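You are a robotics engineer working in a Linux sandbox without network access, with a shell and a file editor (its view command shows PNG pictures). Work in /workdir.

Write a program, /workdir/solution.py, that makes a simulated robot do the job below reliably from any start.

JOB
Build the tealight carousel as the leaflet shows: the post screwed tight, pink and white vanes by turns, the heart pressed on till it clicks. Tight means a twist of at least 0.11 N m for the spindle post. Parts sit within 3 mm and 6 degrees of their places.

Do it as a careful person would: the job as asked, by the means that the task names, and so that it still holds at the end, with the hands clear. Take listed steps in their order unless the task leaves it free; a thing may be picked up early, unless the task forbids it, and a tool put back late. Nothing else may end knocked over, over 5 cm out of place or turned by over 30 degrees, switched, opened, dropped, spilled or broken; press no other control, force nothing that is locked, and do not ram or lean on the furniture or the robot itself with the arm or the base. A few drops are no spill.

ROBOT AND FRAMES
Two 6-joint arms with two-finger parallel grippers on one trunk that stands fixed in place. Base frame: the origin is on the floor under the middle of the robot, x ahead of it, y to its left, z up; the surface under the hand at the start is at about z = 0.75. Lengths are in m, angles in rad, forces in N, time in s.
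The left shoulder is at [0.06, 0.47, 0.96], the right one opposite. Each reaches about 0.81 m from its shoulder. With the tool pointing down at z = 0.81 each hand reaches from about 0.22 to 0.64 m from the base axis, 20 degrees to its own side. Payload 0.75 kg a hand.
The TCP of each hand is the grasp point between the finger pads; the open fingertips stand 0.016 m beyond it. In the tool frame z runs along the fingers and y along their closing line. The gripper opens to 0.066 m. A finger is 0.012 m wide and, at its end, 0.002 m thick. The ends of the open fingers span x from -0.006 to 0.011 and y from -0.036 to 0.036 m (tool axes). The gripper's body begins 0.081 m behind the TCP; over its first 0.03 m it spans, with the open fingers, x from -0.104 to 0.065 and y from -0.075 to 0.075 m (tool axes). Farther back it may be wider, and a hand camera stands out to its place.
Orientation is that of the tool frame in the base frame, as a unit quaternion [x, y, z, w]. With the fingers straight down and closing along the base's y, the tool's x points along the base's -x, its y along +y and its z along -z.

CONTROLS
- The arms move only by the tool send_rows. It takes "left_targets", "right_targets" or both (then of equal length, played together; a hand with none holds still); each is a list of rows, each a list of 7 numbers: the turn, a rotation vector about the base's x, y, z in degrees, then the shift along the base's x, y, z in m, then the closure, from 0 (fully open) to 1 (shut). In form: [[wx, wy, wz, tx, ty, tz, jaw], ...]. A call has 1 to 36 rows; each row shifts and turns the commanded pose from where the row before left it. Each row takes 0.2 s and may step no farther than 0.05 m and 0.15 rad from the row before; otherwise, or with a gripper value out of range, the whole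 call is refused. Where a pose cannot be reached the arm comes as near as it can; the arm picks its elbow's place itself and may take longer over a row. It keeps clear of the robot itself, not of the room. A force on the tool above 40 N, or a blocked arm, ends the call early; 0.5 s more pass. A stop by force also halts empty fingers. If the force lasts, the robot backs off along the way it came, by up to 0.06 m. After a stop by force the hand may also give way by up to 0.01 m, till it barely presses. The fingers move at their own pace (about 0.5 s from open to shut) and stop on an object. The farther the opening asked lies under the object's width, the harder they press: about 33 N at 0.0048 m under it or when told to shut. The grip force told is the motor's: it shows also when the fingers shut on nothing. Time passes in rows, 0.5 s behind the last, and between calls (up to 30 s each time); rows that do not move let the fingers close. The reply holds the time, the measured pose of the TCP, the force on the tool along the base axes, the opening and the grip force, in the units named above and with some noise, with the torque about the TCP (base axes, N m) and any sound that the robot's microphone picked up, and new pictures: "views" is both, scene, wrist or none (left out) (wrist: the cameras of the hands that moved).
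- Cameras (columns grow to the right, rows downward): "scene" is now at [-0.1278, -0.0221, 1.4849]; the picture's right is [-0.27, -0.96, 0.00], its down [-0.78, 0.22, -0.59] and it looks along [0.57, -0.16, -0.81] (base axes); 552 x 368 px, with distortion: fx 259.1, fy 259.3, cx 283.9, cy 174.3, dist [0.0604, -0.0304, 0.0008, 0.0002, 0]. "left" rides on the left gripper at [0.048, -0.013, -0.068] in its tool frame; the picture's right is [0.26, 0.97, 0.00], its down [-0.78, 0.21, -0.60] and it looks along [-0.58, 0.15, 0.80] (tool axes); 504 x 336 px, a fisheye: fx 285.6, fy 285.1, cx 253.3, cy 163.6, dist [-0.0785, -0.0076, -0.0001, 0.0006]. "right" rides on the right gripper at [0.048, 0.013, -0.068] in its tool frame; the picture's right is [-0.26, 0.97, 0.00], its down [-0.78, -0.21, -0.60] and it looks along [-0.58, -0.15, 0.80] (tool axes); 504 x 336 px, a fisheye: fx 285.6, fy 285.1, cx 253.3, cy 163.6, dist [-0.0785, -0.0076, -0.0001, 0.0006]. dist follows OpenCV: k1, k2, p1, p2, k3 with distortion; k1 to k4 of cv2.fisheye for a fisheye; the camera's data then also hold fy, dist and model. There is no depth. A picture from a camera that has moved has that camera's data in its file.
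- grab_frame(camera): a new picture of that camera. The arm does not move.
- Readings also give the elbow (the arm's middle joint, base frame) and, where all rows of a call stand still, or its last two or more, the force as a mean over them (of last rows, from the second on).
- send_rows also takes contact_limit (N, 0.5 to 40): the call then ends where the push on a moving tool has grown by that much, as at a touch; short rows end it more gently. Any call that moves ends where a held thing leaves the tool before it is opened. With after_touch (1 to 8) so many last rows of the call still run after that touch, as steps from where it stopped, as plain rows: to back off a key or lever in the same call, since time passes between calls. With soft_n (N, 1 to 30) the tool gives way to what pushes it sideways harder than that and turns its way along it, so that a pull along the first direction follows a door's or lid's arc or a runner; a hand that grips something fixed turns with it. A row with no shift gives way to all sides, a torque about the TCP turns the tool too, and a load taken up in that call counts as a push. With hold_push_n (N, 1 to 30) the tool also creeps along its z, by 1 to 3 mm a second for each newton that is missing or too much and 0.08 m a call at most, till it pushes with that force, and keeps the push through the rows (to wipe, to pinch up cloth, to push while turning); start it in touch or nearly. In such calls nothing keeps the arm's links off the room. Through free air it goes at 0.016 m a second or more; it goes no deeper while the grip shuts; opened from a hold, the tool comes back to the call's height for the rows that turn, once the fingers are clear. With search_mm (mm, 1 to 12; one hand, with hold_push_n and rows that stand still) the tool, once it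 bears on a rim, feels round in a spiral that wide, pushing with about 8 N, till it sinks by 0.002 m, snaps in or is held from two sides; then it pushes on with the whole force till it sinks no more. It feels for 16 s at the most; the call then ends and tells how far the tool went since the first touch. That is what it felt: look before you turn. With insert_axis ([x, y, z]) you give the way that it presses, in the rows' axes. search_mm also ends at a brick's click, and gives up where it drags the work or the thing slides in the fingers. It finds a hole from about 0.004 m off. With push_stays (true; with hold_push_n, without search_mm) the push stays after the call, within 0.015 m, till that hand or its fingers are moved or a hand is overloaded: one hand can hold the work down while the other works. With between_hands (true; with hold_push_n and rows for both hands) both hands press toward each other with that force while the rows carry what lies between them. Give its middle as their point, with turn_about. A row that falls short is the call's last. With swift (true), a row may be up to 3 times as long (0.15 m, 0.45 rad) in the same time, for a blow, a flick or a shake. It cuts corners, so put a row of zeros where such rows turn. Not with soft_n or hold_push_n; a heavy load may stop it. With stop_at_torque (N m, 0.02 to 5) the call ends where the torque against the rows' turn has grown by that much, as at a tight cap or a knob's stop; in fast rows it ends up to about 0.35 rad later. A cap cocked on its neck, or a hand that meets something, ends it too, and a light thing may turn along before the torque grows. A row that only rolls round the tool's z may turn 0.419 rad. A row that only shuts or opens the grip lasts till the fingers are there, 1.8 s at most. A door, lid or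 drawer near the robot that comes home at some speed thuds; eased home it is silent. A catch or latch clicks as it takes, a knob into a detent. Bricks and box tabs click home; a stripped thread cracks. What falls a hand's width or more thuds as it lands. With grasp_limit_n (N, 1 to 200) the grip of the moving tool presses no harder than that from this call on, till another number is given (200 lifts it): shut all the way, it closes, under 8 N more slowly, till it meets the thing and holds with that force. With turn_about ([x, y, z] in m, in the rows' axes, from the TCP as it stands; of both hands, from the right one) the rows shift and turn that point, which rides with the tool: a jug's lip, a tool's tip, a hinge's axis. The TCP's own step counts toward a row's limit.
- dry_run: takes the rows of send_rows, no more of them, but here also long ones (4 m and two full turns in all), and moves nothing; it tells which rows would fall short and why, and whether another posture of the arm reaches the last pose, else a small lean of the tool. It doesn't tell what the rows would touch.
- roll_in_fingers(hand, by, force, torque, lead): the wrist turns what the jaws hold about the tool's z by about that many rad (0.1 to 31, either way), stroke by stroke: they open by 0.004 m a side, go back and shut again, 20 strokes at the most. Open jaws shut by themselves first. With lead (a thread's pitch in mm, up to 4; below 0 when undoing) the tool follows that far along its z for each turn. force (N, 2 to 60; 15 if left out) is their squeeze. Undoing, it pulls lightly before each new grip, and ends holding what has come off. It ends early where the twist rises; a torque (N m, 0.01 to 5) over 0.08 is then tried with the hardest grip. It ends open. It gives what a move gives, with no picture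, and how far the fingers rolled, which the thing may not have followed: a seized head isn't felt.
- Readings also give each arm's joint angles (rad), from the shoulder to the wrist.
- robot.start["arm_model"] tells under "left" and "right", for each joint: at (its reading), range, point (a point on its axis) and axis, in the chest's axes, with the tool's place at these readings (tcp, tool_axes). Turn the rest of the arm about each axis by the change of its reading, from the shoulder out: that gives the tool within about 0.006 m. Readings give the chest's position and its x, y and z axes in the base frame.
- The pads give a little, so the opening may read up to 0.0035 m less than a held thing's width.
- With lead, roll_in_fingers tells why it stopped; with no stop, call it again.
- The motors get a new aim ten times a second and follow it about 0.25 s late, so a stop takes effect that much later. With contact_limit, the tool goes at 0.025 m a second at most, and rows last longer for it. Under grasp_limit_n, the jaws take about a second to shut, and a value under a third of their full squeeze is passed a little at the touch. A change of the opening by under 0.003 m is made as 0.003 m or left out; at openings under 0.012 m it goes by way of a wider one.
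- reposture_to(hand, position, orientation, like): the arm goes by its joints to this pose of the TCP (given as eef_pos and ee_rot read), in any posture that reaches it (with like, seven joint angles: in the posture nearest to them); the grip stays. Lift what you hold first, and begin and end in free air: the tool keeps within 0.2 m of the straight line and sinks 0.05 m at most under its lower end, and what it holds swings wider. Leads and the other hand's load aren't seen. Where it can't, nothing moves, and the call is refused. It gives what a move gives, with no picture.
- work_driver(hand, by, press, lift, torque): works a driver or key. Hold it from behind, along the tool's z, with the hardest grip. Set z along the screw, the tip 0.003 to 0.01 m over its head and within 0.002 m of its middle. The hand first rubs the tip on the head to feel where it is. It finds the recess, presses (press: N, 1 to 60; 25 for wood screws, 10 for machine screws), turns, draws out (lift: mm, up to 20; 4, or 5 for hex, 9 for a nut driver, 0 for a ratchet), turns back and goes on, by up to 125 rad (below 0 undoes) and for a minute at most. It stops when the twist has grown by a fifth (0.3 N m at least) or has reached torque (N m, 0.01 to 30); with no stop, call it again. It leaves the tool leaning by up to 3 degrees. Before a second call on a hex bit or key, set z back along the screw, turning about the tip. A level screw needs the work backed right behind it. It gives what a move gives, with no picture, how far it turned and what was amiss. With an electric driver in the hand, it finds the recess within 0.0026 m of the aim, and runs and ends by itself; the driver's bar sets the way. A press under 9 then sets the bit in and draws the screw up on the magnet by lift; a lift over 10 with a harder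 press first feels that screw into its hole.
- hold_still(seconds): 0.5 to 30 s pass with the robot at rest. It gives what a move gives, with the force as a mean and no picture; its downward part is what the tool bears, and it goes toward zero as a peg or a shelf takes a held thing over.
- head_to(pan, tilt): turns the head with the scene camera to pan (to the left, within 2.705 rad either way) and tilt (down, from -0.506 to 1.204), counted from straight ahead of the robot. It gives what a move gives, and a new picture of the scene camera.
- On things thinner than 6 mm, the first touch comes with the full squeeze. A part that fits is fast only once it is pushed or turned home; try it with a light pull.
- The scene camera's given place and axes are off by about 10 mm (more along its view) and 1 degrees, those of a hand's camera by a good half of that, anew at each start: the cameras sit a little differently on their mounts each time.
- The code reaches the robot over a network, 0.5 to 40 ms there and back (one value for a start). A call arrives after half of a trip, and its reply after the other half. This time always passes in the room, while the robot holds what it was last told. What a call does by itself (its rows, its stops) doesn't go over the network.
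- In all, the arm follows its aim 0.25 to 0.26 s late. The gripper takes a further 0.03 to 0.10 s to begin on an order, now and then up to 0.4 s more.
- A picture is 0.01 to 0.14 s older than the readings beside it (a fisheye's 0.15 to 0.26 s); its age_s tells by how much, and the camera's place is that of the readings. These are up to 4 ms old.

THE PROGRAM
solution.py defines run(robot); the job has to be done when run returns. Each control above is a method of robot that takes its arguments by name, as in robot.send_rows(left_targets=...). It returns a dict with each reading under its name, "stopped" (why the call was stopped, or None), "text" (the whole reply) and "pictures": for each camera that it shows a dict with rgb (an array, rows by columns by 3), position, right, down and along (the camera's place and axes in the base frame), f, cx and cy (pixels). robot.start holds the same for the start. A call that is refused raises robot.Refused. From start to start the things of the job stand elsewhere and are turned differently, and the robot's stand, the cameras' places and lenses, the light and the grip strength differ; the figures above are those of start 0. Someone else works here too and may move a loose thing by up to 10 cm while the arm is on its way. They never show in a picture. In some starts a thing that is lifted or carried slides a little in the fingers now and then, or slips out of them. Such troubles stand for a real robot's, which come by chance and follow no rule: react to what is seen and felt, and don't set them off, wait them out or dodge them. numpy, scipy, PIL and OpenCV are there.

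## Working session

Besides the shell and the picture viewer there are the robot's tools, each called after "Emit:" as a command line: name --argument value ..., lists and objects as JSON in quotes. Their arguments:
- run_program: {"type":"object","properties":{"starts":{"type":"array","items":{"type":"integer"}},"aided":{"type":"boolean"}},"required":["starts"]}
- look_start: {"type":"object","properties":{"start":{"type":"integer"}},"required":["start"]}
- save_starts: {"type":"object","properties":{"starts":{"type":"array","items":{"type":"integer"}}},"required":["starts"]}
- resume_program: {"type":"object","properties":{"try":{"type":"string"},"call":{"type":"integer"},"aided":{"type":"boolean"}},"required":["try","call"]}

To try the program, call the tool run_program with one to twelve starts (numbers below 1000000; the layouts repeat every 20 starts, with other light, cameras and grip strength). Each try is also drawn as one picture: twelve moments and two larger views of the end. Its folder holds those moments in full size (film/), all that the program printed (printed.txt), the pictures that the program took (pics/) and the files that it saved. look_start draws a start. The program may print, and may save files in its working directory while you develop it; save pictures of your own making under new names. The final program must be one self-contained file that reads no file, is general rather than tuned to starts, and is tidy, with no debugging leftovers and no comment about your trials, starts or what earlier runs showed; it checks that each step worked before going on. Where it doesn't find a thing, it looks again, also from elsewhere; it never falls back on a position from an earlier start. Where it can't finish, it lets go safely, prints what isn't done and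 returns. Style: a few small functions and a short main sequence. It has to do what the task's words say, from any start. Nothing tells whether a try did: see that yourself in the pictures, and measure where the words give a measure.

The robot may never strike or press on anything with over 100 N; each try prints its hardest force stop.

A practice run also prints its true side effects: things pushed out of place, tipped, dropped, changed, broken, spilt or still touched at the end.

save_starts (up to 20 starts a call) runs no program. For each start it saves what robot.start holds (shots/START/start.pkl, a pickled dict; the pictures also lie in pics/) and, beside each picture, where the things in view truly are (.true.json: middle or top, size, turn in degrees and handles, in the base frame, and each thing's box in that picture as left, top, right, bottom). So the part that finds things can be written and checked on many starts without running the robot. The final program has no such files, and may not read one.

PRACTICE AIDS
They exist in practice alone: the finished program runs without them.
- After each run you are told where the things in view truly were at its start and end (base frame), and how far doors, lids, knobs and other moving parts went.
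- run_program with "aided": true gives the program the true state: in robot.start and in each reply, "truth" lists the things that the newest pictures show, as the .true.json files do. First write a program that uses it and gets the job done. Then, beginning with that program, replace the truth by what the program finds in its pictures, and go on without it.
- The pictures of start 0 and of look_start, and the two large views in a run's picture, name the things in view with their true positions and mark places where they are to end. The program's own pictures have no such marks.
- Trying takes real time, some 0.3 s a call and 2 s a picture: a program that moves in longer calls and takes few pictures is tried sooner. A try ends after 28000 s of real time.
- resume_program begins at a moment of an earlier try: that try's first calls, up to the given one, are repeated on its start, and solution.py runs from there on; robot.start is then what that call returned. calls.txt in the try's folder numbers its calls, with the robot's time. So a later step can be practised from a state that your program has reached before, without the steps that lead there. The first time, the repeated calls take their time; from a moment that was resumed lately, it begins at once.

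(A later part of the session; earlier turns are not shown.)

```bash
cd /workdir; cat src/d_arm.py src/e_parts.py
```

```text
# ---------------------------------------------------------------- the arms

SHOULDERS = {"left": np.array([0.06, 0.47, 0.96]), "right": np.array([0.06, -0.47, 0.96])}
UPPER_ARM, FOREARM, HAND = 0.30594, 0.3, 0.1997
SOFTNESS = np.array([0.24, 0.24, 0.24, 1.05, 0.82, 1.05])  # degrees for each N m
PLAY = np.array([0.32, 0.8, 0.6, 0.28, 0.16, 0.36])  # degrees to either side
WANDER = np.array([0.1, 0.22, 0.36, 0.19, 0.25, 0.19])  # degrees by which the motors' aims stray anew in every long move
OPEN = 0.066
TIP = np.array([3.4, 0.0, 14.9]) * MM


def aim(azimuth, tilt, roll=0.0):
    """A tool that points down, swung by tilt towards azimuth."""
    return turn("z", azimuth) @ turn("y", 180 - tilt) @ turn("z", roll)


def forward(side, q):
    return (pose(SHOULDERS[side]) @ turn("z", q[0]) @ turn("y", q[1]) @ shift(z=UPPER_ARM) @ turn("y", q[2]) @ shift(z=FOREARM)
            @ turn("z", q[3]) @ turn("y", q[4]) @ turn("z", q[5]) @ shift(z=HAND))


def joints(side, tool):
    """The joint angles for a tool pose, or for each of many."""
    x, y, z = np.moveaxis(tool[..., :3, 3] - HAND * tool[..., :3, 2] - SHOULDERS[side], -1, 0)
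    elbow = np.arccos(np.clip((x * x + y * y + z * z - UPPER_ARM ** 2 - FOREARM ** 2) / (2 * UPPER_ARM * FOREARM), -1, 1))
    waist = np.arctan2(y, x)
    lean = np.arctan2(np.hypot(x, y), z) - np.arctan2(FOREARM * np.sin(elbow), UPPER_ARM + FOREARM * np.cos(elbow))
    cw, sw, cp, sp = (f(a)[..., None] for a in (waist, lean + elbow) for f in (np.cos, np.sin))
    ahead, aside, up = cw * tool[..., 0, :3] + sw * tool[..., 1, :3], cw * tool[..., 1, :3] - sw * tool[..., 0, :3], tool[..., 2, :3]
    across, along = cp * ahead - sp * up, sp * ahead + cp * up
    wrist = np.arctan2(aside[..., 2], across[..., 2]), np.arccos(np.clip(along[..., 2], -1, 1)), np.arctan2(along[..., 1], -along[..., 0])
    return np.degrees(np.stack([waist, lean, elbow, *wrist], -1))


def weight_on(q):
    """Roughly the torque (N m) with which the arm's own weight turns each joint."""
    s = np.sin(np.radians([q[1], q[1] + q[2], q[3], q[4]]))
    c = np.cos(np.radians([q[1], q[1] + q[2], q[3], q[4]]))
    elbow = 2.47 * s[1] + 0.53 * (s[1] * c[3] + c[1] * c[2] * s[3])
    return np.array([0, 4.07 * s[0] + elbow, elbow, -0.53 * s[1] * s[2] * s[3], 0.53 * (s[1] * c[2] * c[3] + c[1] * s[3]), 0])


class Calibration:
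    """Where a tool and its camera truly are on the board, given the readings. Learned from every picture.

    The state holds the errors of the shoulder's place, the joints' zeros and their sag, of the camera's mount,
    and what is left over in the present posture.
    """

    LEFT_OVER = np.diag(spread(0.3, 0.06))

    def __init__(self, side, base, mount):
        self.side, self.root, self.mount = side, base @ pose(SHOULDERS[side]), mount
        self.state, self.pictures = np.zeros(30), 0
        self.doubt = np.diag(np.r_[np.diag(spread((20, 20, 4), (0.4, 0.4, 2))), np.square([0.1, 1.5, 1.5, 3, 3, 4]),
                                   np.square([0.01, 0.15, 0.22, 0.75, 0.75, 0.01]), np.diag(spread(7, 0.9)), self.LEFT_OVER])

    def tool(self, q, state=None):
        x = self.state if state is None else state
        arm = pose(-SHOULDERS[self.side]) @ forward(self.side, q + x[6:12] + x[12:18] * weight_on(q))
        return nudged(nudged(self.root, x[:6]) @ arm, x[24:])

    def lens(self, state=None):
        return nudged(self.mount, (self.state if state is None else state)[18:24])

    def rough_joints(self, tools):
        return joints(self.side, pose(SHOULDERS[self.side]) @ inverse(nudged(self.root, self.state[:6])) @ tools) - self.state[6:12]

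    def joints(self, tool):
        q = self.rough_joints(nudged(tool, -self.state[24:]))
        return q - self.state[12:18] * weight_on(q - self.state[12:18] * weight_on(q))

    def forget(self, degrees):
        kept = np.r_[np.ones(24), np.full(6, np.exp(-degrees / 40))]
        self.state, self.doubt = self.state * kept, self.doubt * np.outer(kept, kept)
        self.doubt[24:, 24:] += np.diag(self.LEFT_OVER) * (1 - kept[-1] ** 2)

    def loosen(self):
        """Allows for the board having been pushed a little."""
        self.doubt[:6, :6] += spread((3, 3, 0), (0, 0, 0.5))
        self.pictures = min(self.pictures, 2)

    def expected(self, camera):
        """How the state moves what a camera at camera(state) sees, and the covariance of that."""
        at = camera(self.state)
        slopes = np.array([difference(at @ inverse(camera(self.state + 1e-5 * axis)), np.eye(4)) for axis in np.eye(30)]).T / 1e-5
        return slopes, slopes @ self.doubt @ slopes.T

    def learn(self, view, shape, camera, reaches, at=np.eye(4)):
        """Corrects the state by a known shape; camera(state) is the camera's pose in that shape's frame."""
        view.pose = camera(self.state)
        slopes, expected = self.expected(camera)
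        found = fit([view], shape, at, expected, reaches)
        if found.support > 0.3 and found.count > 40:
            gain = self.doubt @ slopes.T @ np.linalg.inv(expected)
            self.state = self.state + gain @ difference(found.pose, np.eye(4))
            self.doubt = self.doubt - gain @ (expected - found.doubt) @ gain.T
        view.pose = camera(self.state)
        return found


def sag(q):
    """How far (degrees) the arm's weight pulls each joint off its command."""
    return weight_on(q) * SOFTNESS


def best_shift(cost):
    """The shift of up to about 2 cm with the least cost, found on ever finer grids."""
    best = np.zeros(3)
    for size in (2.5 * MM, 0.8 * MM, 0.2 * MM, 0.05 * MM):
        trials = best + size * np.mgrid[-6:7, -6:7, -6:7].reshape(3, -1).T
        best = trials[np.argmin(cost(trials))]
    return best


class Arm:
    """One arm. A joint follows its command only once that has crossed the joint's play, so each move leads by that much."""

    def __init__(self, robot, side, base):
        self.robot, self.side, self.jaw, self.clicked, self.mishaps = robot, side, 0.0, False, []
        self.read(robot.start)
        self.command = forward(side, self.q - sag(self.q))
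        self.widths, self.stray, self.unsure = PLAY, np.zeros(6), np.array([np.diag([0.5, 0.2 * width, 0]) ** 2 for width in PLAY])
        self.calibration = Calibration(side, base, inverse(self.reading) @ camera_of(robot.start["pictures"][side]))
        self.shoulder = self.calibration.root[:3, 3]

    def read(self, reply):
        self.reply, self.gap = reply, reply[self.side + "_finger_gap"]
        mirror = 1 if self.side == "right" else -1
        counts = np.degrees(np.delete(reply[self.side + "_joint angles"], 2)) * [mirror, 1, 1, mirror, 1, mirror] + [0, 11.24, -11.15, 0, 0, 0]
        self.reading = pose(reply[self.side + "_eef_pos"], forward(self.side, counts)[:3, :3])
        self.q = joints(self.side, self.reading)
        self.clicked |= "snap" in str(reply.get("heard"))

    @property
    def pose(self):
        return self.calibration.tool(self.q)

    @property
    def eye(self):
        return (self.pose @ self.calibration.lens())[:3, 3]

    @property
    def shape(self):
        return hand_shape(round(self.gap / MM))

    def limbs(self, tool, gap):
        """The hand and the forearm at a tool pose."""
        q = self.calibration.rough_joints(tool) + self.calibration.state[6:12]
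        elbow = nudged(self.calibration.root, self.calibration.state[:6]) @ turn("z", q[0]) @ turn("y", q[1]) @ shift(z=UPPER_ARM) @ turn("y", q[2])
        return [(hand_shape(round(gap / MM)), tool), (FOREARM_SHAPE, elbow)]

    def play(self, q):
        return self.widths * [1, 0.2 + weight_on(q)[1] / 6, 1, 1, 1, 1]

    def send(self, commands, **options):
        """Plays commanded poses as rows. Returns whether the robot took them as they were."""
        start, rows, plain = self.q, [], True
        for command in commands:
            step = difference(command, self.command)
            count = int(max(np.linalg.norm(step[:3]) / 0.048, np.linalg.norm(step[3:]) / 0.145)) + 1
            rows += [[*np.degrees(step[3:] / count).round(6).tolist(), *(step[:3] / count).tolist(), self.jaw]] * count
            self.command = command
        while rows and plain:
            self.read(self.robot.send_rows(**{self.side + "_targets": rows[:36]}, **options))
            stopped, rows = self.reply["stopped"], rows[36:]
            plain = not (stopped or "hold_push_n" in options or any("out of reach" in key for key in self.reply))
        moved = np.linalg.norm(self.q - start)
        self.unsure[:, 0, 0] += min(moved, 60) / 1200
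        self.calibration.forget(moved)
        if not plain:
            self.relax()
        if stopped and "hold_push_n" not in options:
            raise Trouble("the %s arm was %s" % (self.side, stopped))
        return plain

    def relax(self):
        """Sets the command anew, such that the arm rests where it is."""
        self.command, self.stray = forward(self.side, self.q - sag(self.q)), np.zeros(6)
        q0 = self.q  # dev
        self.read(self.robot.reposture_to(hand=self.side, position=self.command[:3, 3].tolist(), like=list(self.reply[self.side + "_joint angles"]),
                                          orientation=Rotation.from_matrix(self.command[:3, :3]).as_quat().tolist()))
        self.unsure[:, 0, 0] += 0.1
        note("    relax", self.q - q0, difference(forward(self.side, self.q), forward(self.side, q0))[:3] * 1000, np.array(self.reply[self.side + "_ft_force"]))  # dev

    def correct(self, ways, misses):
        """Joints that were pushed show where the command truly stands, how wide their play is and how their aim has strayed."""
        slopes = np.c_[np.abs(ways), -ways, np.abs(ways)]
        spreads = np.einsum("jab,jb->ja", self.unsure, slopes)
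        gains = spreads / ((slopes * spreads).sum(1) + 0.05 ** 2)[:, None]
        self.unsure -= gains[:, :, None] * spreads[:, None]
        self.command = forward(self.side, joints(self.side, self.command) + (gains[:, 0] + gains[:, 2]) * misses)
        self.widths, self.stray = np.clip(self.widths + gains[:, 1] * misses, 0.1, 1.25 * PLAY), self.stray + gains[:, 2] * misses

    def swing(self, path, free=True, rest=True):
        """Runs through joint angles and rests in the middle of the play. Only a free move teaches the arm its play."""
        self.command, self.stray = forward(self.side, joints(self.side, self.command) - self.stray), np.zeros(6)
        self.unsure[:, 2], self.unsure[:, :, 2], self.unsure[:, 2, 2] = 0, 0, WANDER ** 2
        last, commands = self.q, []
        for goal in path:
            stride = difference(forward(self.side, goal), forward(self.side, last))
            count = int(max(np.linalg.norm(stride[:3]) / 0.035, np.linalg.norm(stride[3:]) / 0.12, np.abs(goal - last).max() / 12)) + 1
            ways = np.sign(goal - last) * (np.abs(goal - last) > 0.12)
            commands += [q - sag(q) + ways * self.play(q) for q in np.linspace(last, goal, count + 1)[1:]]
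            last = goal
        commands += ([commands[-1]] * 2 + [last - sag(last)]) * rest
        if self.send([forward(self.side, q) for q in commands]) and free:
            self.correct(ways, self.q - last)

    def line(self, goal, free=True, pace=0.008):
        """Takes the tool along a straight line."""
        start = self.pose
        step = difference(goal, start)
        count = int(max(np.linalg.norm(step[:3]) / pace, np.linalg.norm(step[3:]) / 0.06)) + 1
        self.swing([self.calibration.joints(nudged(start, step * k / count)) for k in range(1, count + 1)], free)

    def slide(self, offset, point=TIP, free=True, pace=0.003):
        """Shifts a point of the tool by a few mm. The command does not turn, which keeps the motors' aim steadier."""
        q, command, commands, play = self.q, self.command, [], self.play(self.q)
        start = place(self.calibration.tool(q), point)
        count = int(np.linalg.norm(offset) / pace) + 1
        for k in range(1, count + 1):
            here = place(self.calibration.tool(q), point)
            lever = self.lever(q, point)
            slack = joints(self.side, command) + sag(q) - q
            rates = np.array([joints(self.side, pose(MM * axis) @ command) + sag(q) - q - slack for axis in np.eye(3)]) / MM

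            def moves(shifts):
                pull = slack + shifts @ rates
                return pull - np.clip(pull, -play, play)

            def tension(shifts):
                return (((slack + shifts @ rates) / play) ** 4).sum(-1)

            wanted = start + np.multiply(offset, k / count) - here
            step = best_shift(lambda s: ((moves(s) @ lever - wanted) ** 2).sum(-1) / MM ** 2 + 0.02 * (moves(s) ** 2).sum(-1) + 1e-4 * tension(s))
            command, moved = pose(step) @ command, moves(step)
            q, slack = q + moved, slack + step @ rates - moved
            commands.append(command)
        ways, before = np.sign(moved) * (np.abs(moved) > 0.005), self.q
        self.unsure[:, 2, 2] += (0.4 * WANDER) ** 2
        if self.send(commands + [command] * 2 + [pose(best_shift(tension)) @ command]) and free:
            self.correct(np.where(np.abs(self.q - q) > 0.12, np.sign(self.q - before), ways), self.q - q)

    def trim(self, goal, point, within, tries=6):
        """Brings a point of the tool to within so many mm (level, upright) of where the goal pose has it."""
        for _ in range(tries):
            miss = place(goal, point) - place(self.pose, point)
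            note("      trim", miss * 1000, np.array(self.reply[self.side + "_ft_force"]))  # dev
            if np.hypot(*miss[:2]) < within[0] * MM and abs(miss[2]) < within[1] * MM:
                return True
            self.slide(miss, point) if np.linalg.norm(miss) < 5 * MM else self.line(goal)
        return False

    def lever(self, q, point):
        """How far each joint moves a point of the tool for each degree."""
        here = place(self.calibration.tool(q), point)
        return np.array([place(self.calibration.tool(q + axis / 100), point) - here for axis in np.eye(6)]) * 100

    def press(self, q, point, newtons):
        """Presses straight down with a point of the tool, by leading each joint as far as its share of the load bends it."""
        torques = np.degrees(self.lever(q, point) @ -UP) * newtons
        self.send([forward(self.side, q - sag(q) + SOFTNESS * torques + np.tanh(3 * torques) * self.play(q))] * 3)

    def feel(self, point):
        """Bears down on a rim and feels round for the hole."""
        self.press(self.q, point, 2)
        self.send([self.command] * 3, hold_push_n=3, insert_axis=[0, 0, -1], search_mm=3)
        note("    feel", said(self)[:2], np.array(self.reply[self.side + "_ft_force"]))  # dev

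    def grip(self, gap, force=200):
        self.jaw = float(np.clip(1 - gap / OPEN, 0, 1))
        for _ in range(3):
            self.send([self.command], grasp_limit_n=force)
            if gap or self.reply[self.side + "_gripper_force"] > 0.6 * min(force, 20):
                break


# ---------------------------------------------------------------- finding the parts

Grasp = namedtuple("Grasp", "tool width fits")
Kind = namedtuple("Kind", "name shape colour count sure force grasps rests leans yaws rolls", defaults=[(0,)])


def pinches(point, width, frames, leans, fits=True, rolls=(0,)):
    """Grasps with the fingertips at a point (mm) of the part. Those that fit serve to set it into its place."""
    return [Grasp(pose(np.multiply(point, MM)) @ frame @ aim(0, lean, roll) @ pose(-TIP), width * MM, fits)
            for frame in frames for lean in leans for roll in rolls]


def about(start, step):
    return [turn("z", yaw) for yaw in range(start, 360, step)]


def lying(roll, pitch=0):
    return turn("y", pitch) @ turn("x", roll)


LEVEL = [np.eye(4)]
EITHER_WAY = (0, 180)
VANE_GRASPS = (pinches((3, 0, 4.5), 9.6, LEVEL, (-44, -36, -28, -20), True, EITHER_WAY)
               + pinches((3, 0, 4.5), 9.6, LEVEL, (0, 15, 30), False, EITHER_WAY)
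               + pinches((17, 0, 4.5), 9.6, LEVEL, (-30, -15, 0, 15), False, EITHER_WAY)
               + pinches((17, 0, 8.1), 9.6, [lying(180)], (-15, 0, 15), False, EITHER_WAY)
               + pinches((16, 1.5, 6.3), 12.6, [lying(90)], (-30, -15, 0, 15, 30), False, EITHER_WAY)
               + pinches((24, 1.5, 6.3), 12.6, [lying(90)], (-30, -15, 0, 15, 30), False, EITHER_WAY)
               + pinches((58, -5.3, 3.6), 1.8, [lying(118)], (-25, 0, 25), False, EITHER_WAY)
               + pinches((0, 0, -5.5), 7, [lying(180) @ turn("z", 90)], (-60, -45, -30, 0, 30, 45, 60), False, EITHER_WAY))
HEART_GRASPS = [grasp for sign in (1, -1) for grasp in (
    pinches((0, 1.5 * sign, 8.5), 15.8, [turn("z", 90 * sign)], [52], True, EITHER_WAY)
    + pinches((0, 1.5 * sign, 8.5), 15.8, [turn("z", 90 * sign)], (70, 85, 100, 115, 130, 142), False, EITHER_WAY)
    + pinches((0, 1.5 * sign, 21), 42.4, [lying(94 * sign)], (-48, -35, -20, 20, 35, 48), False, EITHER_WAY))]
KINDS = {kind.name: kind for kind in (
    Kind("plinth", PLINTH, "grey", 1, 0.62, 0, [], [], LEVEL, range(0, 90, 15)),
    Kind("post", POST, "gold", 1, 0.62, 200, pinches((0, 0, 82), 24.2, about(0, 15), (32, 38, 45)), LEVEL, LEVEL, [0]),
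    Kind("hub", HUB, "brown", 1, 0.62, 200, pinches((0, 0, 7), 57.2, about(30, 60), (15, 25, 32, 40, 48)), LEVEL, LEVEL, range(0, 60, 15)),
    Kind("heart", HEART, "red", 1, 0.62, 200, HEART_GRASPS, [lying(94), lying(-94)], [lying(94)], range(0, 360, 20)),
    *[Kind(colour + " vane", VANES[colour], colour, 3, 0.75, 200, VANE_GRASPS, [lying(-38, 11), lying(-74, -6), lying(-100, -13), lying(170)],
           [lying(roll) for roll in range(-165, 180, 30)], range(0, 360, 15), (0, 12, -12)) for colour in VANES],
    Kind("tealight", TEALIGHT, "wax", 4, 0.82, 14, pinches((0, 0, 6.5), 38, about(0, 20), (0, 12, 24, 34)), LEVEL, LEVEL, [0]))}


def grounded(shape, at):
    """The pose raised or lowered till the shape just touches the board."""
    return shift(z=-place(at, shape.corners)[:, 2].min()) @ at


def seeds(views, kind, count):
    """The small spots on and round the board that have the part's colour in most pictures."""
    grid = np.mgrid[-260:221:4, -480:481:4].transpose(1, 2, 0) * MM
    merit, found = np.zeros(grid.shape[:2]), []
    for height in (60 * MM,) if kind.name == "post" else (3 * MM, 14 * MM, 26 * MM):
        evidence = np.array([view.evidence(kind.colour, np.dstack([grid, np.full(grid.shape[:2], height)])) for view in views])
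        agreement = cv2.GaussianBlur(evidence.sum(0) / (np.abs(evidence).sum(0) + 1), (0, 0), 1.0)
        merit = np.maximum(merit, np.minimum(cv2.morphologyEx(agreement, cv2.MORPH_TOPHAT, np.ones((14, 14))), agreement + 0.7))
    merit[(grid[..., 0] > 0.19) | (np.linalg.norm(grid, axis=2) < 92 * MM) & (kind.colour in ("white", "wax", "gold"))] = 0
    while len(found) < count and merit.max() > 0.3:
        peak = np.argmax(merit)
        blobs = cv2.connectedComponents((merit > 0.55 * merit.max()).astype(np.uint8))[1]
        away = np.linalg.norm(grid - grid.reshape(-1, 2)[peak], axis=2)
        found.append(grid[(blobs == blobs.flat[peak]) & (away < 1.6 * kind.shape.radius)].mean(0))
        merit[np.minimum(away, np.linalg.norm(grid - found[-1], axis=2)) < 25 * MM] = 0
    return found


def weigh(views, kind, guess):
    """The fit from this guess and its merit."""
    found = fit(views, kind.shape, guess, spread(4, 10), (10, 7, 5, 3, 2), [(BOARD, np.eye(4))])
    sunk = ramp(-clearance(kind.shape, found.pose, ROOM, np.eye(4), 0), 0, 4 * MM)
    return (1 - 0.7 * sunk) * found.support ** 3 * coverage(views, kind.shape, found.pose[None])[0] / max(len(views), 1), kind, found


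def examine(views, kind, spot):
    """The poses in which a part of this kind best explains what the pictures show round a spot."""
    views = [view for view in views if view.shows(np.array([[*spot, 0.015]]))[0]]
    views = sorted(views, key=lambda view: np.linalg.norm(view.pose[:2, 3] - spot))[:5]
    middle = np.concatenate([spots for colour, spots, _ in kind.shape.skin if colour == kind.colour]).mean(0)
    poses = [turn("z", yaw) @ lean for lean in kind.leans for yaw in kind.yaws]
    poses = np.array([shift(*spot - place(at, middle)[:2]) @ grounded(kind.shape, at) for at in poses])
    scores, options = coverage(views, kind.shape, poses), []
    for attempt in range(8):
        if views and np.isfinite(scores.max()) and (attempt < 2 or 0.22 < max(option[2].support for option in options) < 0.8):
            guess = poses[np.argmax(scores)]
            scores[np.einsum("ijk,jk->i", poses[:, :3, :3], guess[:3, :3]) > 2.2] = -np.inf
            at = search(lambda trials: coverage(views, kind.shape, trials @ pose(-middle)), guess @ pose(middle), spread(7, 12), 6, 80)
            options.append(weigh(views, kind, at @ pose(-middle)))
            if "vane" in kind.name and options[-1][2].support > 0.45:
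                options.append(weigh(views, kind, options[-1][2].pose @ shift(z=12.8 * MM) @ turn("x", 180)))
    return options


class Part:
    """A thing of the kit. Its pose is kept relative to what carries it: a hand, another part or (None) the board.

    Once it has entered its place it is not lifted again; begun then tells how to take hold of it and where it is to go.
    """

    def __init__(self, kind, at):
        self.kind, self.shape, self.at = kind, kind.shape, at
        self.on, self.grasp, self.begun, self.fitted = None, None, None, False

    @property
    def pose(self):
        return self.on.pose @ self.at if self.on else self.at

    @property
    def middle(self):
        return place(self.pose, self.shape.middle)

    @property
    def held(self):
        return isinstance(self.on, Arm)

    def put(self, at, on=None):
        self.at, self.on = inverse(on.pose) @ at if on else at, on


def find_parts(views, known):
    """The parts that the pictures show and that the known ones still lack: the clear ones at once, then the best of the rest."""
    def lacking(kind):
        return kind.count - sum(part.kind is kind for part in parts)

    def admit(options, slack):
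        for merit, kind, found in sorted(options, key=lambda option: -option[0]):
            new = Part(kind, found.pose)
            if merit > 0 and found.support > kind.sure - slack and lacking(kind) and all(np.linalg.norm(new.middle - p.middle) > 0.024 for p in parts):
                new.found = merit, found  # dev
                parts.append(new)

    parts, unclear = list(known), []
    for kind in filter(lacking, KINDS.values()):
        for spot in seeds(views, kind, 20):
            taken = [np.linalg.norm(place(p.pose, p.shape.points)[:, :2] - spot, axis=1).min() < 0.012 for p in parts if p.kind is kind]
            if lacking(kind) and not any(taken):
                options = examine(views, kind, spot)
                admit(options, 0.0)
                unclear += options
    admit(unclear, 0.12)
    return parts[len(known):]
```

```bash
cd /workdir; cat src/f_cell.py src/g_plan.py src/j_main.py
```

```text
# ---------------------------------------------------------------- the work cell (frame: the board's top under the plinth's middle)

WORKING_RANGE = np.array([[-85, -90, 25, -125, 13, -162], [85, 78, 150, 125, 120, 162]])


def strain(q, slack=0):
    """How awkward a posture is; infinite where it lies more than slack outside the arm's working range."""
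    _, _, elbow, twist, pitch, roll = np.moveaxis(q, -1, 0)
    works = np.all((q > WORKING_RANGE[0] - slack) & (q < WORKING_RANGE[1] + slack), -1)
    return np.where(works, 3 * ramp(-elbow, -50, -25) ** 2 + 3 * ramp(-pitch, -30, -13) ** 2 + (twist / 90) ** 2 + (roll / 160) ** 4, np.inf)


def viewpoint(target, rotation, distance):
    """The tool pose from which the hand's camera sees the target just beyond the fingertips."""
    return pose(target) @ rotation @ shift(*-(np.array([0.048, 0, -0.068]) + distance * unit(np.array([-0.42, 0, 0.9]))))


def find_board(view, guess, doubt):
    """The pose near guess that puts the teal board and the gap of its plinth where the picture has them."""
    grid = np.mgrid[-232:193:14, -420:421:14].reshape(2, -1).T
    radius = np.linalg.norm(grid, axis=1)
    spots = np.c_[grid, 12.0 * (radius < 84)] * MM
    weights = np.where((np.abs(grid - [-20, 0]) < [170, 380]).all(1) & (radius > 84), 1.0, -1.0) * np.where(np.abs(radius - 84) < 30, 3, 1)
    return search(lambda poses: view.evidence("teal", place(poses, spots)) @ weights, guess, doubt, 8, 300)


class Cell:
    """The two arms and what is known of the things on the board."""

    def __init__(self, robot):
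        self.robot, self.plinth, self.parts = robot, Part(KINDS["plinth"], np.eye(4)), []
        picture = robot.head_to(pan=0.0, tilt=0.9)["pictures"]["scene"]
        view = View(picture, camera_of(picture))
        self.base = inverse(find_board(view, shift(0.5, 0, 0.759), spread((70, 100, 0.1), (0.01, 0.01, 8))))
        self.arms = {side: Arm(robot, side, self.base) for side in SHOULDERS}

    def other(self, arm):
        return self.arms["left" if arm.side == "right" else "right"]

    def loose(self, *names):
        return [part for part in self.parts if part.kind.name in names and not part.fitted]

    def fitted(self, *names):
        return [part for part in self.parts if part.kind.name in names and part.fitted]

    def room_for(self, shape, at, enough, ignoring=()):
        things = [(FIXTURES, np.eye(4)), (TRUNK, self.base)] + [(p.shape, p.pose) for p in self.parts if p not in ignoring and not p.held]
        for thing in things:
            enough = clearance(shape, at, *thing, enough)
        return enough

    def bulk(self, arm, tool):
        """The forearm, the hand and its load at a tool pose."""
        return arm.limbs(tool, arm.gap) + [(p.shape, tool @ p.at) for p in self.parts if p.on is arm]

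    def leeway(self, arm, tool, enough):
        """How far the hand and its load keep from everything at a tool pose; the other hand counts as wider than it is."""
        other = self.other(arm)
        for load in self.bulk(arm, tool):
            enough = self.room_for(*load, enough)
            for thing in self.bulk(other, other.pose):
                enough = clearance(*load, *thing, enough + 0.025) - 0.025
        return enough

    def route(self, arm, goal):
        """The joint angles that take the hand to a pose in free air, straight or by way of higher places; None where none do."""
        def above(tool, height):
            inward = unit((arm.shoulder - tool[:3, 3]) * [1, 1, 0])
            options = [arm.calibration.joints(pose(height * UP + k * inward) @ tool) for k in (0, 0.02, 0.05, 0.1)]
            return next((q for q in options if q[2] > 25), options[-1])

        def passable(path, margin):
            return all(self.leeway(arm, arm.calibration.tool(q), margin + MM) >= margin for start, end in zip(path, path[1:])
                       for q in np.linspace(start, end, int(np.abs(end - start).max() / 2.5) + 2)[1:])

        ends = min(self.leeway(arm, tool, 0.02) for tool in (arm.pose, goal))
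        heights = sorted(itertools.product((0, 0.04, 0.09, 0.16, 0.24), repeat=2), key=sum)
        for margin, (first, last) in itertools.product((ends - 3 * MM, min(ends - 3 * MM, 6 * MM)), heights):
            path = [arm.q] + [above(tool, h) for tool, h in ((arm.pose, first), (goal, last)) if h] + [arm.calibration.joints(goal)]
            if passable(path, margin):
                return path[1:]
        return None

    def travel(self, arm, goal):
        if not self.visit(arm, [goal]):
            raise Trouble("the %s arm finds no free way" % arm.side)

    def visit(self, arm, goals):
        """Takes the hand to the first of the poses to which there is a free way. Returns whether there was one."""
        path = next(filter(None, (self.route(arm, goal) for goal in itertools.islice(goals, 4))), None)
        if path:
            arm.swing(path)
        return bool(path)

    def park(self, arm):
        sign = np.sign(arm.shoulder[1])
        aside = pose(arm.shoulder * [1, 1, 0] + [0.26, -0.02 * sign, 0.25]) @ aim(-5 * sign, 0)
        if np.linalg.norm(difference(aside, arm.pose)[:3]) > 0.03:
            self.travel(arm, aside)

    def look(self, *arms):
        """Takes a picture with each of these hands and tunes their calibration by it."""
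        reply = self.robot.send_rows(views="wrist", **{arm.side + "_targets": [[0.0] * 6 + [arm.jaw]] for arm in arms})
        for arm in self.arms.values():
            arm.read(reply)
        return [self.register(arm, reply["pictures"][arm.side]) for arm in arms]

    def register(self, arm, picture):
        view, known = View(picture, np.eye(4)), arm.calibration
        if known.pictures < 6 and arm.gap > 0.06:
            known.learn(view, arm.shape, known.lens, (5, 3, 2) if known.pictures else (30, 20, 12, 8, 5, 3, 2))

        def camera(state):
            return known.tool(arm.q, state) @ known.lens(state)

        view.pose = camera(known.state)
        view.screens = [(a.shape, a.pose) for a in self.arms.values()] + [(p.shape, p.pose) for p in self.parts]
        if not known.pictures:
            doubt = known.doubt
            known.learn(view, KIT, camera, (12, 8, 5, 3, 2), find_board(view, np.eye(4), 3 * known.expected(camera)[1]))
            known.doubt = doubt
        found = known.learn(view, BOARD if self.parts else KIT, camera, (16, 12, 8, 5, 3, 2) if known.pictures < 4 else (5, 3, 2))
        view.found = found  # dev
        note("       reg", arm.side, "%.2f" % found.support, found.count, difference(found.pose, np.eye(4))[:3] * 1000)  # dev
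        view.screens = [(a.shape, a.pose) for a in self.arms.values()]
        known.pictures += found.support > 0.3
        return view

    def survey(self, variety):
        """Pictures of the whole board, beginning with the plinth from several sides. With variety they are taken from other places."""
        views = []
        for arm in self.arms.values():
            self.park(self.other(arm))
            arm.grip(OPEN)
            sign, towards = np.sign(arm.shoulder[1]), heading(-arm.shoulder)
            stations = [(0, 0, towards, 18, 0, 0.27), (0, 0, towards, 25, 60, 0.25), (0, 0, towards + 25 * sign, 20, -60, 0.25),
                        (-140, 90, towards / 2, -8, 0, 0.27), (-130, 280, 0, -10, 0, 0.27), (-30, 340, -50 * sign, -15, 0, 0.27),
                        (40, 310, 0, -5, 0, 0.27), (-10, 180, towards, -5, 0, 0.27), (70, 110, towards, 12, 0, 0.28)]
            for x, y, azimuth, tilt, roll, distance in stations + variety * RANDOM.normal(0, [45, 45, 20, 6, 20, 0], (len(stations), 6)):
                options = [viewpoint([x * MM, sign * y * MM, 0], aim(azimuth, tilt + more, roll), distance + farther)
                           for farther in (0, 0.04, 0.08) for more in (0, 6, 12, 20)]
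                if self.visit(arm, (tool for tool in options if strain(arm.calibration.joints(tool)) < 3 and self.leeway(arm, tool, 0.021) > 0.02)):
                    views += self.look(arm)
        return views


# ---------------------------------------------------------------- choosing grasps

Carry = namedtuple("Carry", "arm grasp gap roll to final")
VANE_NAMES = ("pink vane", "white vane")
LAST_PARTS = (*VANE_NAMES, "heart")


def rolled(degrees):
    """A vane turns like this about its bar when fingers shut on it askew, or let it go short of its rest."""
    return shift(z=6.3 * MM) @ turn("x", degrees) @ shift(z=-6.3 * MM)


def on_plinth(cell, part):
    return np.linalg.norm((part.middle - cell.plinth.middle)[:2]) < 84 * MM and part.middle[2] > 18 * MM


def resting_places(cell, part):
    """Poses on free spots of the board in which the part could be put down for a new grasp."""
    shape = part.shape
    things = np.concatenate([BOARD.points[BOARD.points[:, 2] > MM]] + [place(p.pose, p.shape.points) for p in cell.parts if p is not part])
    spots = [spot for spot in itertools.product(np.arange(-0.13, 0.111, 0.04), np.arange(-0.32, 0.321, 0.04))
             if np.linalg.norm(spot - cell.plinth.pose[:2, 3]) > 0.15 and np.linalg.norm(things[:, :2] - spot, axis=1).min() > shape.radius + 0.006]
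    poses = [grounded(shape, yaw @ rest @ pose(-shape.middle)) for rest in part.kind.rests for yaw in about(0, 20)]
    return [shift(*spot) @ at for spot in spots for at in poses]


def hold_costs(poses, arm, grasp, gap, floor):
    """How awkward the grasp is with the part in each of the poses. Postures like those of earlier mishaps cost more."""
    tools, costs = poses @ grasp.tool, np.full(len(poses), np.inf)
    fair = np.flatnonzero(tools[:, 2, 2] < -0.45)
    fair = fair[(tools[fair, 2, :3] @ hand_shape(round(gap / MM)).corners.T).min(1) + tools[fair, 2, 3] > floor[fair]]
    q = arm.calibration.rough_joints(tools[fair])
    costs[fair] = strain(q) + sum(3 * np.exp(-((q - mishap) ** 2).sum(-1) / 1500) for mishap in arm.mishaps)
    return costs


def graspable(cell, part, at, arm, grasp, gap, margin, rotor=False):
    """Whether the open hand can come in and out with the part lying at a pose; if asked, also past the finished rotor."""
    limbs = (limb for back in (0, 0.012, 0.03, 0.05) for limb in arm.limbs(at @ grasp.tool @ shift(z=-back), gap))
    return all(cell.room_for(*limb, 2 * margin, [part]) >= margin
               and not (rotor and clearance(*limb, CAROUSEL, cell.plinth.pose, 2 * margin) < margin) for limb in limbs)


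def plan(cell, part, goals, fitting=True):
    """The first carry on the easiest way to one of the goals, where need be by putting the part down and grasping it anew."""
    rotor = fitting and part.kind.name in LAST_PARTS and not on_plinth(cell, part)
    holds, rolls, places = list(itertools.product(cell.arms.values(), part.kind.grasps)), part.kind.rolls, resting_places(cell, part)
    for stops, spare, margin in (([], 11 * MM, 4 * MM), (places, 11 * MM, 4 * MM), (places, 7 * MM, MM)):
        poses = np.array([part.pose, *goals, *stops])
        final = np.isin(np.arange(len(poses)), np.arange(len(goals)) + 1)
        gaps = [min(grasp.width + spare, OPEN) for _, grasp in holds]
        floor = np.where(np.arange(len(poses)), margin - 1.8 * MM, -9 * MM)
        costs = np.dstack([np.transpose([hold_costs(poses @ rolled(roll), *hold, gap, floor) for hold, gap in zip(holds, gaps)])
                           + (roll / 14) ** 2 for roll in rolls])
        costs[final] *= 1 + fitting
        costs[final | (poses[:, 2, 2] > 0.97), :, 1:] = np.inf
        costs[:, [abs(grasp.tool[0, 1]) > 0.9 for _, grasp in holds], 1:] = np.inf
        costs[np.ix_(final, [fitting and not grasp.fits for _, grasp in holds])] = np.inf
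        best, checked = costs.min(2), set()
        while route := [(p, h, costs[p, h].argmin()) for p, h in easiest(best, final)]:
            for p, h, r in route:
                if (p, h, r) not in checked and not (final[p] and fitting):
                    checked.add((p, h, r))
                    if not graspable(cell, part, poses[p] @ rolled(rolls[r]), *holds[h], gaps[h], margin, rotor):
                        costs[p, h, r] = np.inf
                        best[p, h] = costs[p, h].min()
                        break
            else:
                (_, h, first), (p, _, second) = route[:2]
                return Carry(*holds[h], gaps[h], rolled(rolls[first]), poses[p] @ rolled(rolls[second]), final[p])
    return None


def easiest(costs, final, carries=4):
    """The cheapest chain of (pose, hold) pairs that leads from the first pose to a final one."""
    ahead = [np.where(final, 0.0, np.inf)]
    for _ in range(carries):
        ahead.append(np.minimum(ahead[0], (costs + (costs + ahead[-1][:, None]).min(0)).min(1) + 4))
    p, route = 0, []
    while np.isfinite(ahead.pop()[p]) and not final[p]:
        totals = costs[p] + costs + ahead[-1][:, None]
        to, h = np.unravel_index(np.argmin(totals), totals.shape)
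        route += [(p, h), (to, h)]
        p = to
    return route


# ---------------------------------------------------------------- starting afresh after trouble

def put_aside(cell, part):
    """Puts the held part on the board as it is held."""
    arm, grasp = part.on, part.grasp
    poses = np.array([at @ rolled(roll) for roll in part.kind.rolls for at in resting_places(cell, part)])
    gap = min(grasp.width + 11 * MM, OPEN)
    costs = hold_costs(poses, arm, grasp, gap, np.full(len(poses), 2 * MM)) + np.arange(len(poses)) / len(poses)
    for k in np.argsort(costs)[:np.isfinite(costs).sum()]:
        if graspable(cell, part, poses[k], arm, grasp, gap, 3 * MM, rotor=True):
            return lay_down(cell, part, poses[k])
    raise Trouble("there is no room to put the %s down" % part.kind.name)


def free_hands(cell):
    """Puts down what a hand still holds and takes the hands into free air."""
    for part in [part for part in cell.parts if part.held]:
        arm = part.on
        arm.grip(0, part.kind.force)
        if arm.gap < 0.3 * part.grasp.width:
            cell.parts.remove(part)
        elif part.begun:
            let_go(part, cell.plinth if part.kind.name not in LAST_PARTS else cell.fitted("hub")[0])
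        else:
            arm.line(shift(z=0.05) @ arm.pose, free=False)
            sight(cell, cell.look(arm), part, *IN_HAND, spread(5, 15))
            put_aside(cell, part)
    for arm in cell.arms.values():
        if cell.leeway(arm, arm.pose, 0.013) < 0.012:
            back_off(arm)


def find_plinth(cell, views):
    plinth = cell.plinth
    if not sight(cell, views, plinth, SLACK["plinth"]):
        rough = search(lambda poses: coverage(views, PLINTH, poses), plinth.pose, spread((50, 50, 0.1), 0.01), 6, 120)
        fits = [fit(views, PLINTH, rough @ turn("z", yaw), spread((6, 6, 0.1), (0.05, 0.05, 8)), (16, 12, 8, 5, 3, 2)) for yaw in range(-45, 45, 15)]
        plinth.put(max(fits, key=lambda found: found.support).pose)
        insist(cell, views, plinth, SLACK["plinth"])


def take_stock(cell):
    """Finds out anew where everything is. What is not found is looked for again from other places."""
    first, views = not cell.parts, []
    for arm in cell.arms.values():
        arm.calibration.loosen()
    for round_ in range(3):
        fresh = cell.survey(variety=round_ > 0 or not first)
        views += fresh
        if round_ == 0:
            cell.parts = cell.parts or [cell.plinth]
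            find_plinth(cell, views)
            for hub in cell.fitted("hub"):
                find_rotor(cell, views, hub)
            cell.parts = [cell.plinth] + [part for part in cell.parts[1:] if part.fitted or on_plinth(cell, part) and sight(cell, views, part, spread(3, 6))]
        for view in fresh:
            view.screens += [(part.shape, part.pose) for part in cell.parts if part.fitted]
        cell.parts += find_parts(views, cell.parts)
        note("stock", round_, len(cell.parts), [(p.kind.name, np.round(p.middle[:2] * 1000).tolist(), round(p.found[1].support, 2)) for p in cell.parts if not p.fitted and hasattr(p, "found")])  # dev
        if len(cell.parts) == sum(kind.count for kind in KINDS.values()):
            break
    checkpoint(cell, "stock")  # dev


# ---------------------------------------------------------------- the main sequence

STEPS = ([("a tealight in its ring", seat_tealight)] * 4
         + [("room round the plinth", make_room), ("the post on its stud", stand_post), ("the post screwed tight", screw_post),
            ("the hub on the spindle", set_hub)]
         + [("a " + name + " in the hub", partial(fit_vane, name=name)) for name in VANE_NAMES for _ in range(3)]
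         + [("the heart pressed on", press_heart)])


def attempt(cell, name, step):
    """Takes a step. After any trouble it frees the hands, looks at everything anew and tries again. Returns whether it is done."""
    for again in range(8):
        try:
            if again or not cell.parts:
                free_hands(cell)
                take_stock(cell)
            note("STEP", name)  # dev
            step(cell)
            return True
        except (Trouble, cell.robot.Refused) as trouble:
            print("Trouble with %s: %s" % (name, trouble))
            note("TROUBLE", trouble, traceback.format_exc().replace("\n", " | ")[-900:])  # dev
            checkpoint(cell, "trouble")  # dev
            for arm in cell.arms.values():
                arm.mishaps.append(arm.q)
    return False


def withdraw(cell):
    """Lets go of everything and takes the hands clear."""
    with contextlib.suppress(Trouble, cell.robot.Refused):
        free_hands(cell)
    for arm in cell.arms.values():
        with contextlib.suppress(Trouble, cell.robot.Refused):
            arm.grip(OPEN)
            cell.park(arm)


def run(robot):
    cell, steps = Cell(robot), list(STEPS)
    while steps and attempt(cell, *steps[0]):
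        steps.pop(0)
    withdraw(cell)
    print("Not done: " + "; ".join(name for name, _ in steps) if steps else "The carousel is built.")
```

```bash
cd /workdir; cat src/h_skills.py
```

```text
# ---------------------------------------------------------------- picking up and putting down

IN_HAND = spread(0.7, 0.8), spread(2.5, 5)
SLACK = {"plinth": spread((2, 2, 0.1), (0.05, 0.05, 2)), "post": spread(1.5, (0.3, 0.3, 0.1)), "hub": spread((1, 1, 0.5), (1.5, 1.5, 6))}
FROM_ABOVE = -20, -5, 10, 25


def sight(cell, views, part, *doubts, or_at=()):
    """Corrects the part's pose by these pictures, with the first doubt that will do. Returns whether they show it there."""
    screens = [(BOARD, np.eye(4))] + [(p.shape, p.pose) for p in cell.parts if p is not part]
    on_board = not part.on and not on_plinth(cell, part) or part is cell.plinth
    shape = WAX if part.shape is TEALIGHT and not on_board else part.shape
    fits = [fit(views, shape, guess, doubt, (12, 8, 5, 3, 2) if doubt[0, 0] > 2 * MM ** 2 else (5, 3, 2), screens)
            for doubt in doubts for guess in (*or_at, part.pose)]
    found = next(found for found in fits if found.support >= max(other.support for other in fits) - 0.1)
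    show(cell, views, part, found, shape)  # dev
    seen = found.support > (max(part.kind.sure - 0.3, 0.4) if on_board else 0.28) and found.count > 20
    if seen:
        part.put(found.pose, part.on)
    return seen


def insist(cell, views, part, *doubts):
    if not sight(cell, views, part, *doubts):
        raise Trouble("the %s is not where it should be" % part.kind.name)


def watch(cell, arm, spot, across, nearest=0.16, tilts=(10, 22, 34, 46), elsewhere=False):
    """Takes this hand's camera to a place from which it sees the spot at a good angle to another line of sight."""
    def clear(k):
        hidden = np.any([shape.hides(place(inverse(at), around), place(inverse(at), eyes[k]), 0) for shape, at in screens], 0)
        return hidden.sum() < 2 and cell.leeway(arm, tools[k], 0.016) > 0.015

    tools = np.array([viewpoint(spot, aim(azimuth, tilt, roll), nearest + farther)
                      for azimuth in range(0, 360, 15) for tilt in tilts for roll in (-30, 0, 30) for farther in (0, 0.03, 0.07, 0.12, 0.18)])
    eyes = (tools @ arm.calibration.lens())[:, :3, 3]
    angles, distances = arm.calibration.rough_joints(tools), np.linalg.norm(eyes - spot, axis=1)
    costs = (0.3 * strain(angles) + 3 * (unit(eyes - spot) @ unit(across)) ** 2 + 15 * distances + 5 * (distances > nearest + 0.095)
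             + np.abs(angles - arm.q).max(1) / 150 + 10 * elsewhere * (unit(eyes - spot) @ unit(arm.eye - spot) > 0.93))
    screens = cell.bulk(cell.other(arm), cell.other(arm).pose)[:1] + [(p.shape, p.pose) for p in cell.fitted(*VANE_NAMES)]
    around = spot + 6 * MM * np.array([[1, 0, 0.3], [-1, 0, 0.3], [0, 1, 0.3], [0, -1, 0.3]])
    if not cell.visit(arm, (tools[k] for k in np.argsort(costs)[:np.isfinite(costs).sum()] if clear(k))):
        raise Trouble("the %s hand finds no place to look from" % arm.side)


def close_in(part, arm, grasp, tool):
    """Brings the open fingers round the part, straight along their length, and shuts them."""
    arm.line(tool @ shift(z=-0.012))
    arm.trim(tool @ shift(z=-0.012), TIP, (1.5, 3))
    arm.line(tool)
    arm.trim(tool, TIP, (1.2, 1.0), 3)
    if np.linalg.norm(place(tool, TIP) - place(arm.pose, TIP)) > 4 * MM:
        raise Trouble("the fingers do not get round the %s" % part.kind.name)
    arm.grip(0, part.kind.force)
    note("gripped", part.kind.name, arm.side, arm.gap, grasp.width, arm.reply[arm.side + "_gripper_force"], difference(arm.pose, tool) * 1000)  # dev
    if not -min(4 * MM, 0.7 * grasp.width) < arm.gap - grasp.width < 2.5 * MM:
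        raise Trouble("the fingers missed the %s" % part.kind.name)
    part.at = nudged(np.eye(4), difference(inverse(arm.pose) @ tool, np.eye(4)) * [1, 0, 1, 0, 1, 0]) @ inverse(grasp.tool)
    part.on, part.grasp = arm, grasp


def take_hold(cell, part, carry):
    """Looks at the part from close by and grasps it."""
    arm, hold = carry.arm, carry.roll @ carry.grasp.tool
    cell.park(cell.other(arm))
    arm.grip(OPEN)
    watch(cell, arm, part.middle, (part.pose @ hold)[:3, :3] @ [-0.42, 0, 0.9], tilts=FROM_ABOVE)
    views = cell.look(arm)
    insist(cell, views, part, spread(3, 6))
    arm.grip(max(carry.gap, 0.04))
    cell.travel(arm, part.pose @ hold @ shift(z=-0.05))
    views += cell.look(arm)
    insist(cell, views[1:], part, spread(1, 2))
    insist(cell, views, part, spread(1.5, 4))
    arm.grip(carry.gap)
    close_in(part, arm, carry.grasp, part.pose @ hold)


def pick(cell, part, carry):
    take_hold(cell, part, carry)
    carry.arm.line(shift(z=0.05) @ carry.arm.pose, free=False)
    insist(cell, cell.look(carry.arm), part, *IN_HAND)


def back_off(arm):
    arm.grip(arm.gap + 10 * MM)
    arm.line(arm.pose @ shift(z=-0.045), free=False)


def let_go(part, on=None):
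    arm = part.on
    part.put(part.pose, on)
    back_off(arm)


def lay_down(cell, part, at):
    """Puts the held part on the board and finds out how it has come to rest."""
    arm = part.on
    cell.travel(arm, shift(z=0.04) @ at @ inverse(part.at))
    sight(cell, cell.look(arm), part, *IN_HAND)
    tool, hand = at @ inverse(part.at), hand_shape(round(arm.gap / MM) + 10).corners
    if not np.isfinite(strain(arm.calibration.joints(tool))) or place(tool, hand)[:, 2].min() < -3 * MM:
        tool = at @ part.grasp.tool
    tool[2, 3] -= place(tool, np.r_[hand, place(part.at, part.shape.corners)])[:, 2].min()
    arm.line(shift(z=0.005) @ tool)
    arm.trim(shift(z=MM) @ tool, TIP, (4, 0.8), 4)
    note("  laying", difference(part.pose, at) * 1000, np.array(arm.reply[arm.side + "_ft_force"]))  # dev
    let_go(part)
    arm.grip(OPEN)
    views = cell.look(arm)
    watch(cell, arm, part.middle, arm.eye - part.middle, tilts=FROM_ABOVE)
    views += cell.look(arm)
    options = [weigh(views, part.kind, part.pose)] + examine(views, part.kind, part.middle[:2])
    found = max(options, key=lambda option: option[0])[2]
    show(cell, views, part, found, part.shape)  # dev
    if found.support < part.kind.sure - 0.1:
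        raise Trouble("the %s has not stayed where it was put" % part.kind.name)
    part.put(found.pose)
    checkpoint(cell, "laid")  # dev


def way_out(cell, part):
    """The carry that takes a part towards a free spot well off the plinth."""
    spots = [at for at in resting_places(cell, part) if abs(place(at, part.shape.middle)[1] - cell.plinth.middle[1]) > 0.19
             and np.linalg.norm(place(at, part.shape.middle) - part.middle) > 0.1]
    return plan(cell, part, spots, fitting=False)


def free_up(cell, part):
    """Moves the part aside or, where no hand gets at it, the neighbour that is in the way. Returns whether it could."""
    for other in sorted(cell.loose(*list(KINDS)[1:]), key=lambda other: np.linalg.norm(other.middle - part.middle))[:4]:
        thinned = copy.copy(cell)
        thinned.parts = [p for p in cell.parts if p is part or p is not other]
        if way_out(thinned, part) and (carry := way_out(cell, other)):
            note("clear away", other.kind.name, carry.arm.side, other.pose[:3, 3] * 1000, carry.to[:3, 3] * 1000)  # dev
            pick(cell, other, carry)
            lay_down(cell, other, carry.to)
            return True
    return False


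def prepare(cell, name, goals):
    """A loose part of this name and the carry that takes it to a goal, once it has been put down and grasped anew as often as that needs."""
    parts = [part for part in cell.loose(name) if on_plinth(cell, part)] or cell.loose(name)
    if not parts:
        raise Trouble("a %s is missing" % name)
    for _ in range(8):
        part, carry = next(((part, carry) for part in parts if (carry := plan(cell, part, goals))), (parts[0], None))
        if not carry:
            if free_up(cell, part):
                continue
            break
        note("plan", part.kind.name, carry.arm.side, carry.final, [g is carry.grasp for g in part.kind.grasps].index(True), "gap", carry.gap, "roll %d" % heading(carry.roll[1:, 1]), part.pose[:3, 3] * 1000, "%d" % heading(part.pose[2, [2, 1]]), carry.to[:3, 3] * 1000, "%d" % heading(carry.to[2, [2, 1]]))  # dev
        if carry.final:
            return part, carry
        pick(cell, part, carry)
        lay_down(cell, part, carry.to)
        parts = [part]
    raise Trouble("no grasp takes a %s to its place" % name)


# ---------------------------------------------------------------- fitting a part onto another

def measure(cell, arm, part, base, goal):
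    """How far the part at this hand is from a pose on the base, by the pictures of both hands."""
    for last in (False, False, True):
        views = cell.look(*cell.arms.values())
        if sight(cell, views, base, SLACK[base.kind.name]):
            screens = [(p.shape, p.pose) for p in cell.parts if p is not base]
            for view in views:
                view.pose = base.pose @ inverse(fit([view], base.shape, base.pose, spread(0.5, 0.1), (3, 2), screens).pose) @ view.pose
            if sight(cell, views, part, *IN_HAND, or_at=[] if part.held else [base.pose @ goal]):
                note("  miss", difference(part.pose, base.pose @ goal) * [1000, 1000, 1000, 57.3, 57.3, 57.3])  # dev
                return difference(part.pose, base.pose @ goal)
        if not last:
            watch(cell, cell.other(arm), part.pose[:3, 3], arm.eye - part.pose[:3, 3], elsewhere=True)
    raise Trouble("the %s or the %s is not where it should be" % (part.kind.name, base.kind.name))


def align(cell, part, base, goal, within):
    """Brings the held part to within so many mm of a pose on the base."""
    arm = part.on
    for _ in range(5):
        miss = measure(cell, arm, part, base, goal)
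        tool, askew = base.pose @ goal @ inverse(part.at), np.linalg.norm(miss[3:]) > np.radians(2)
        if np.isinf(strain(arm.calibration.joints(tool), 8)) or cell.room_for(arm.shape, tool, MM, [part]) < -2 * MM:
            raise Trouble("the %s has shifted too far in the fingers" % part.kind.name)
        if askew:
            arm.line(tool)
        if not arm.trim(tool, part.at[:3, 3], (within, 1.2), 10):
            arm.relax()
        elif np.linalg.norm(miss[:2]) < 1.5 * MM and not askew:
            return


def hover(cell, part, base, goal, depth):
    """Takes the held part over its place on the base, which is so deep, and has the other hand watch."""
    arm, wanted = part.on, base.pose @ goal
    cell.travel(arm, shift(z=depth + 0.03) @ wanted @ inverse(part.at))
    arm.line(shift(z=depth + 0.007) @ wanted @ inverse(part.at))
    mouth = wanted[:3, 3] + depth * UP * ("vane" not in part.kind.name)
    watch(cell, cell.other(arm), mouth, arm.eye - mouth)


def lower(part, goal, tries):
    """Lets the held part down, too softly to harm what it meets. Returns whether it got as low as the goal."""
    for _ in range(tries):
        part.on.slide(goal[:3, 3] - part.pose[:3, 3] - MM * UP, part.at[:3, 3], free=False)
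        note("    lower", (part.pose - goal)[:3, 3] * 1000, np.array(part.on.reply[part.on.side + "_ft_force"]))  # dev
        if part.pose[2, 3] < goal[2, 3] + 0.5 * MM:
            return True
    return False


def bear_down(part, forces, done):
    """Presses on the held part with one force after the other till it is done, and eases off."""
    arm = part.on
    for newtons in forces:
        if done():
            break
        arm.press(arm.q, part.at[:3, 3], newtons)
        note("    press", newtons, part.pose[:3, 3] * 1000, arm.reply[arm.side + "_mean force"])  # dev
    arm.press(arm.q, part.at[:3, 3], 0.4)


def insert(cell, part, base, goal, depth):
    """Gets the held part into the mouth of its place. A hand that meets the rim slides on outward, so it aims a little short."""
    arm = part.on
    carry = Carry(arm, part.grasp, min(part.grasp.width + 10 * MM, OPEN), np.eye(4), goal, True)

    def entered():
        miss = difference(part.pose, base.pose @ goal)
        part.begun = carry if np.linalg.norm(miss[:2]) < 3 * MM and miss[2] < depth - 2 * MM else None
        return part.begun

    hover(cell, part, base, goal, depth)
    for attempt in range(6):
        short = 0.8 * MM * unit((arm.shoulder - base.middle) * [1, 1, 0]) @ base.pose[:3, :3]
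        align(cell, part, base, pose(short + (depth + 2.2 * MM) * UP) @ goal, 0.5)
        checkpoint(cell, "aligned")  # dev
        lower(part, base.pose @ shift(z=depth - 3.5 * MM) @ goal, 3)
        if not entered() and (attempt > 1 or part.shape is not POST):
            bear_down(part, (2, 4), entered)
            if not entered():
                arm.feel(part.at[:3, 3])
                entered()
        miss = measure(cell, arm, part, base, goal)
        if entered():
            return
        arm.line(shift(z=depth + 0.008 - miss[2]) @ arm.pose, free=False)
    raise Trouble("the %s does not go in" % part.kind.name)


def leave(cell, part, base, goal, within=1.6):
    """Lets the part go. Returns whether it sits in its place, no more than so many mm too high."""
    arm = part.on
    let_go(part, base)
    miss = measure(cell, arm, part, base, goal)
    part.fitted = np.linalg.norm(miss[:2]) < 2.5 * MM and miss[2] < within * MM and np.linalg.norm(miss[3:5]) < np.radians(6)
    note("DONE" if part.fitted else "NOT SEATED", part.kind.name, part.at[:3, 3] * 1000, truth(cell, part.kind.name), truth(cell, "plinth"))  # dev
    checkpoint(cell, part.kind.name)  # dev
    return part.fitted


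def push_home(cell, part, base, goal):
    """Sinks a part that has entered its place. Where it binds, the fingers let go and take a fresh hold."""
    arm = part.on
    for _ in range(3):
        if not lower(part, base.pose @ goal, 2):
            bear_down(part, (2, 5, 8), lambda: part.pose[2, 3] < (base.pose @ goal)[2, 3] + 0.5 * MM)
        if leave(cell, part, base, goal):
            return
        close_in(part, arm, part.grasp, part.pose @ part.grasp.tool)
    raise Trouble("the %s does not sit in its place" % part.kind.name)
```

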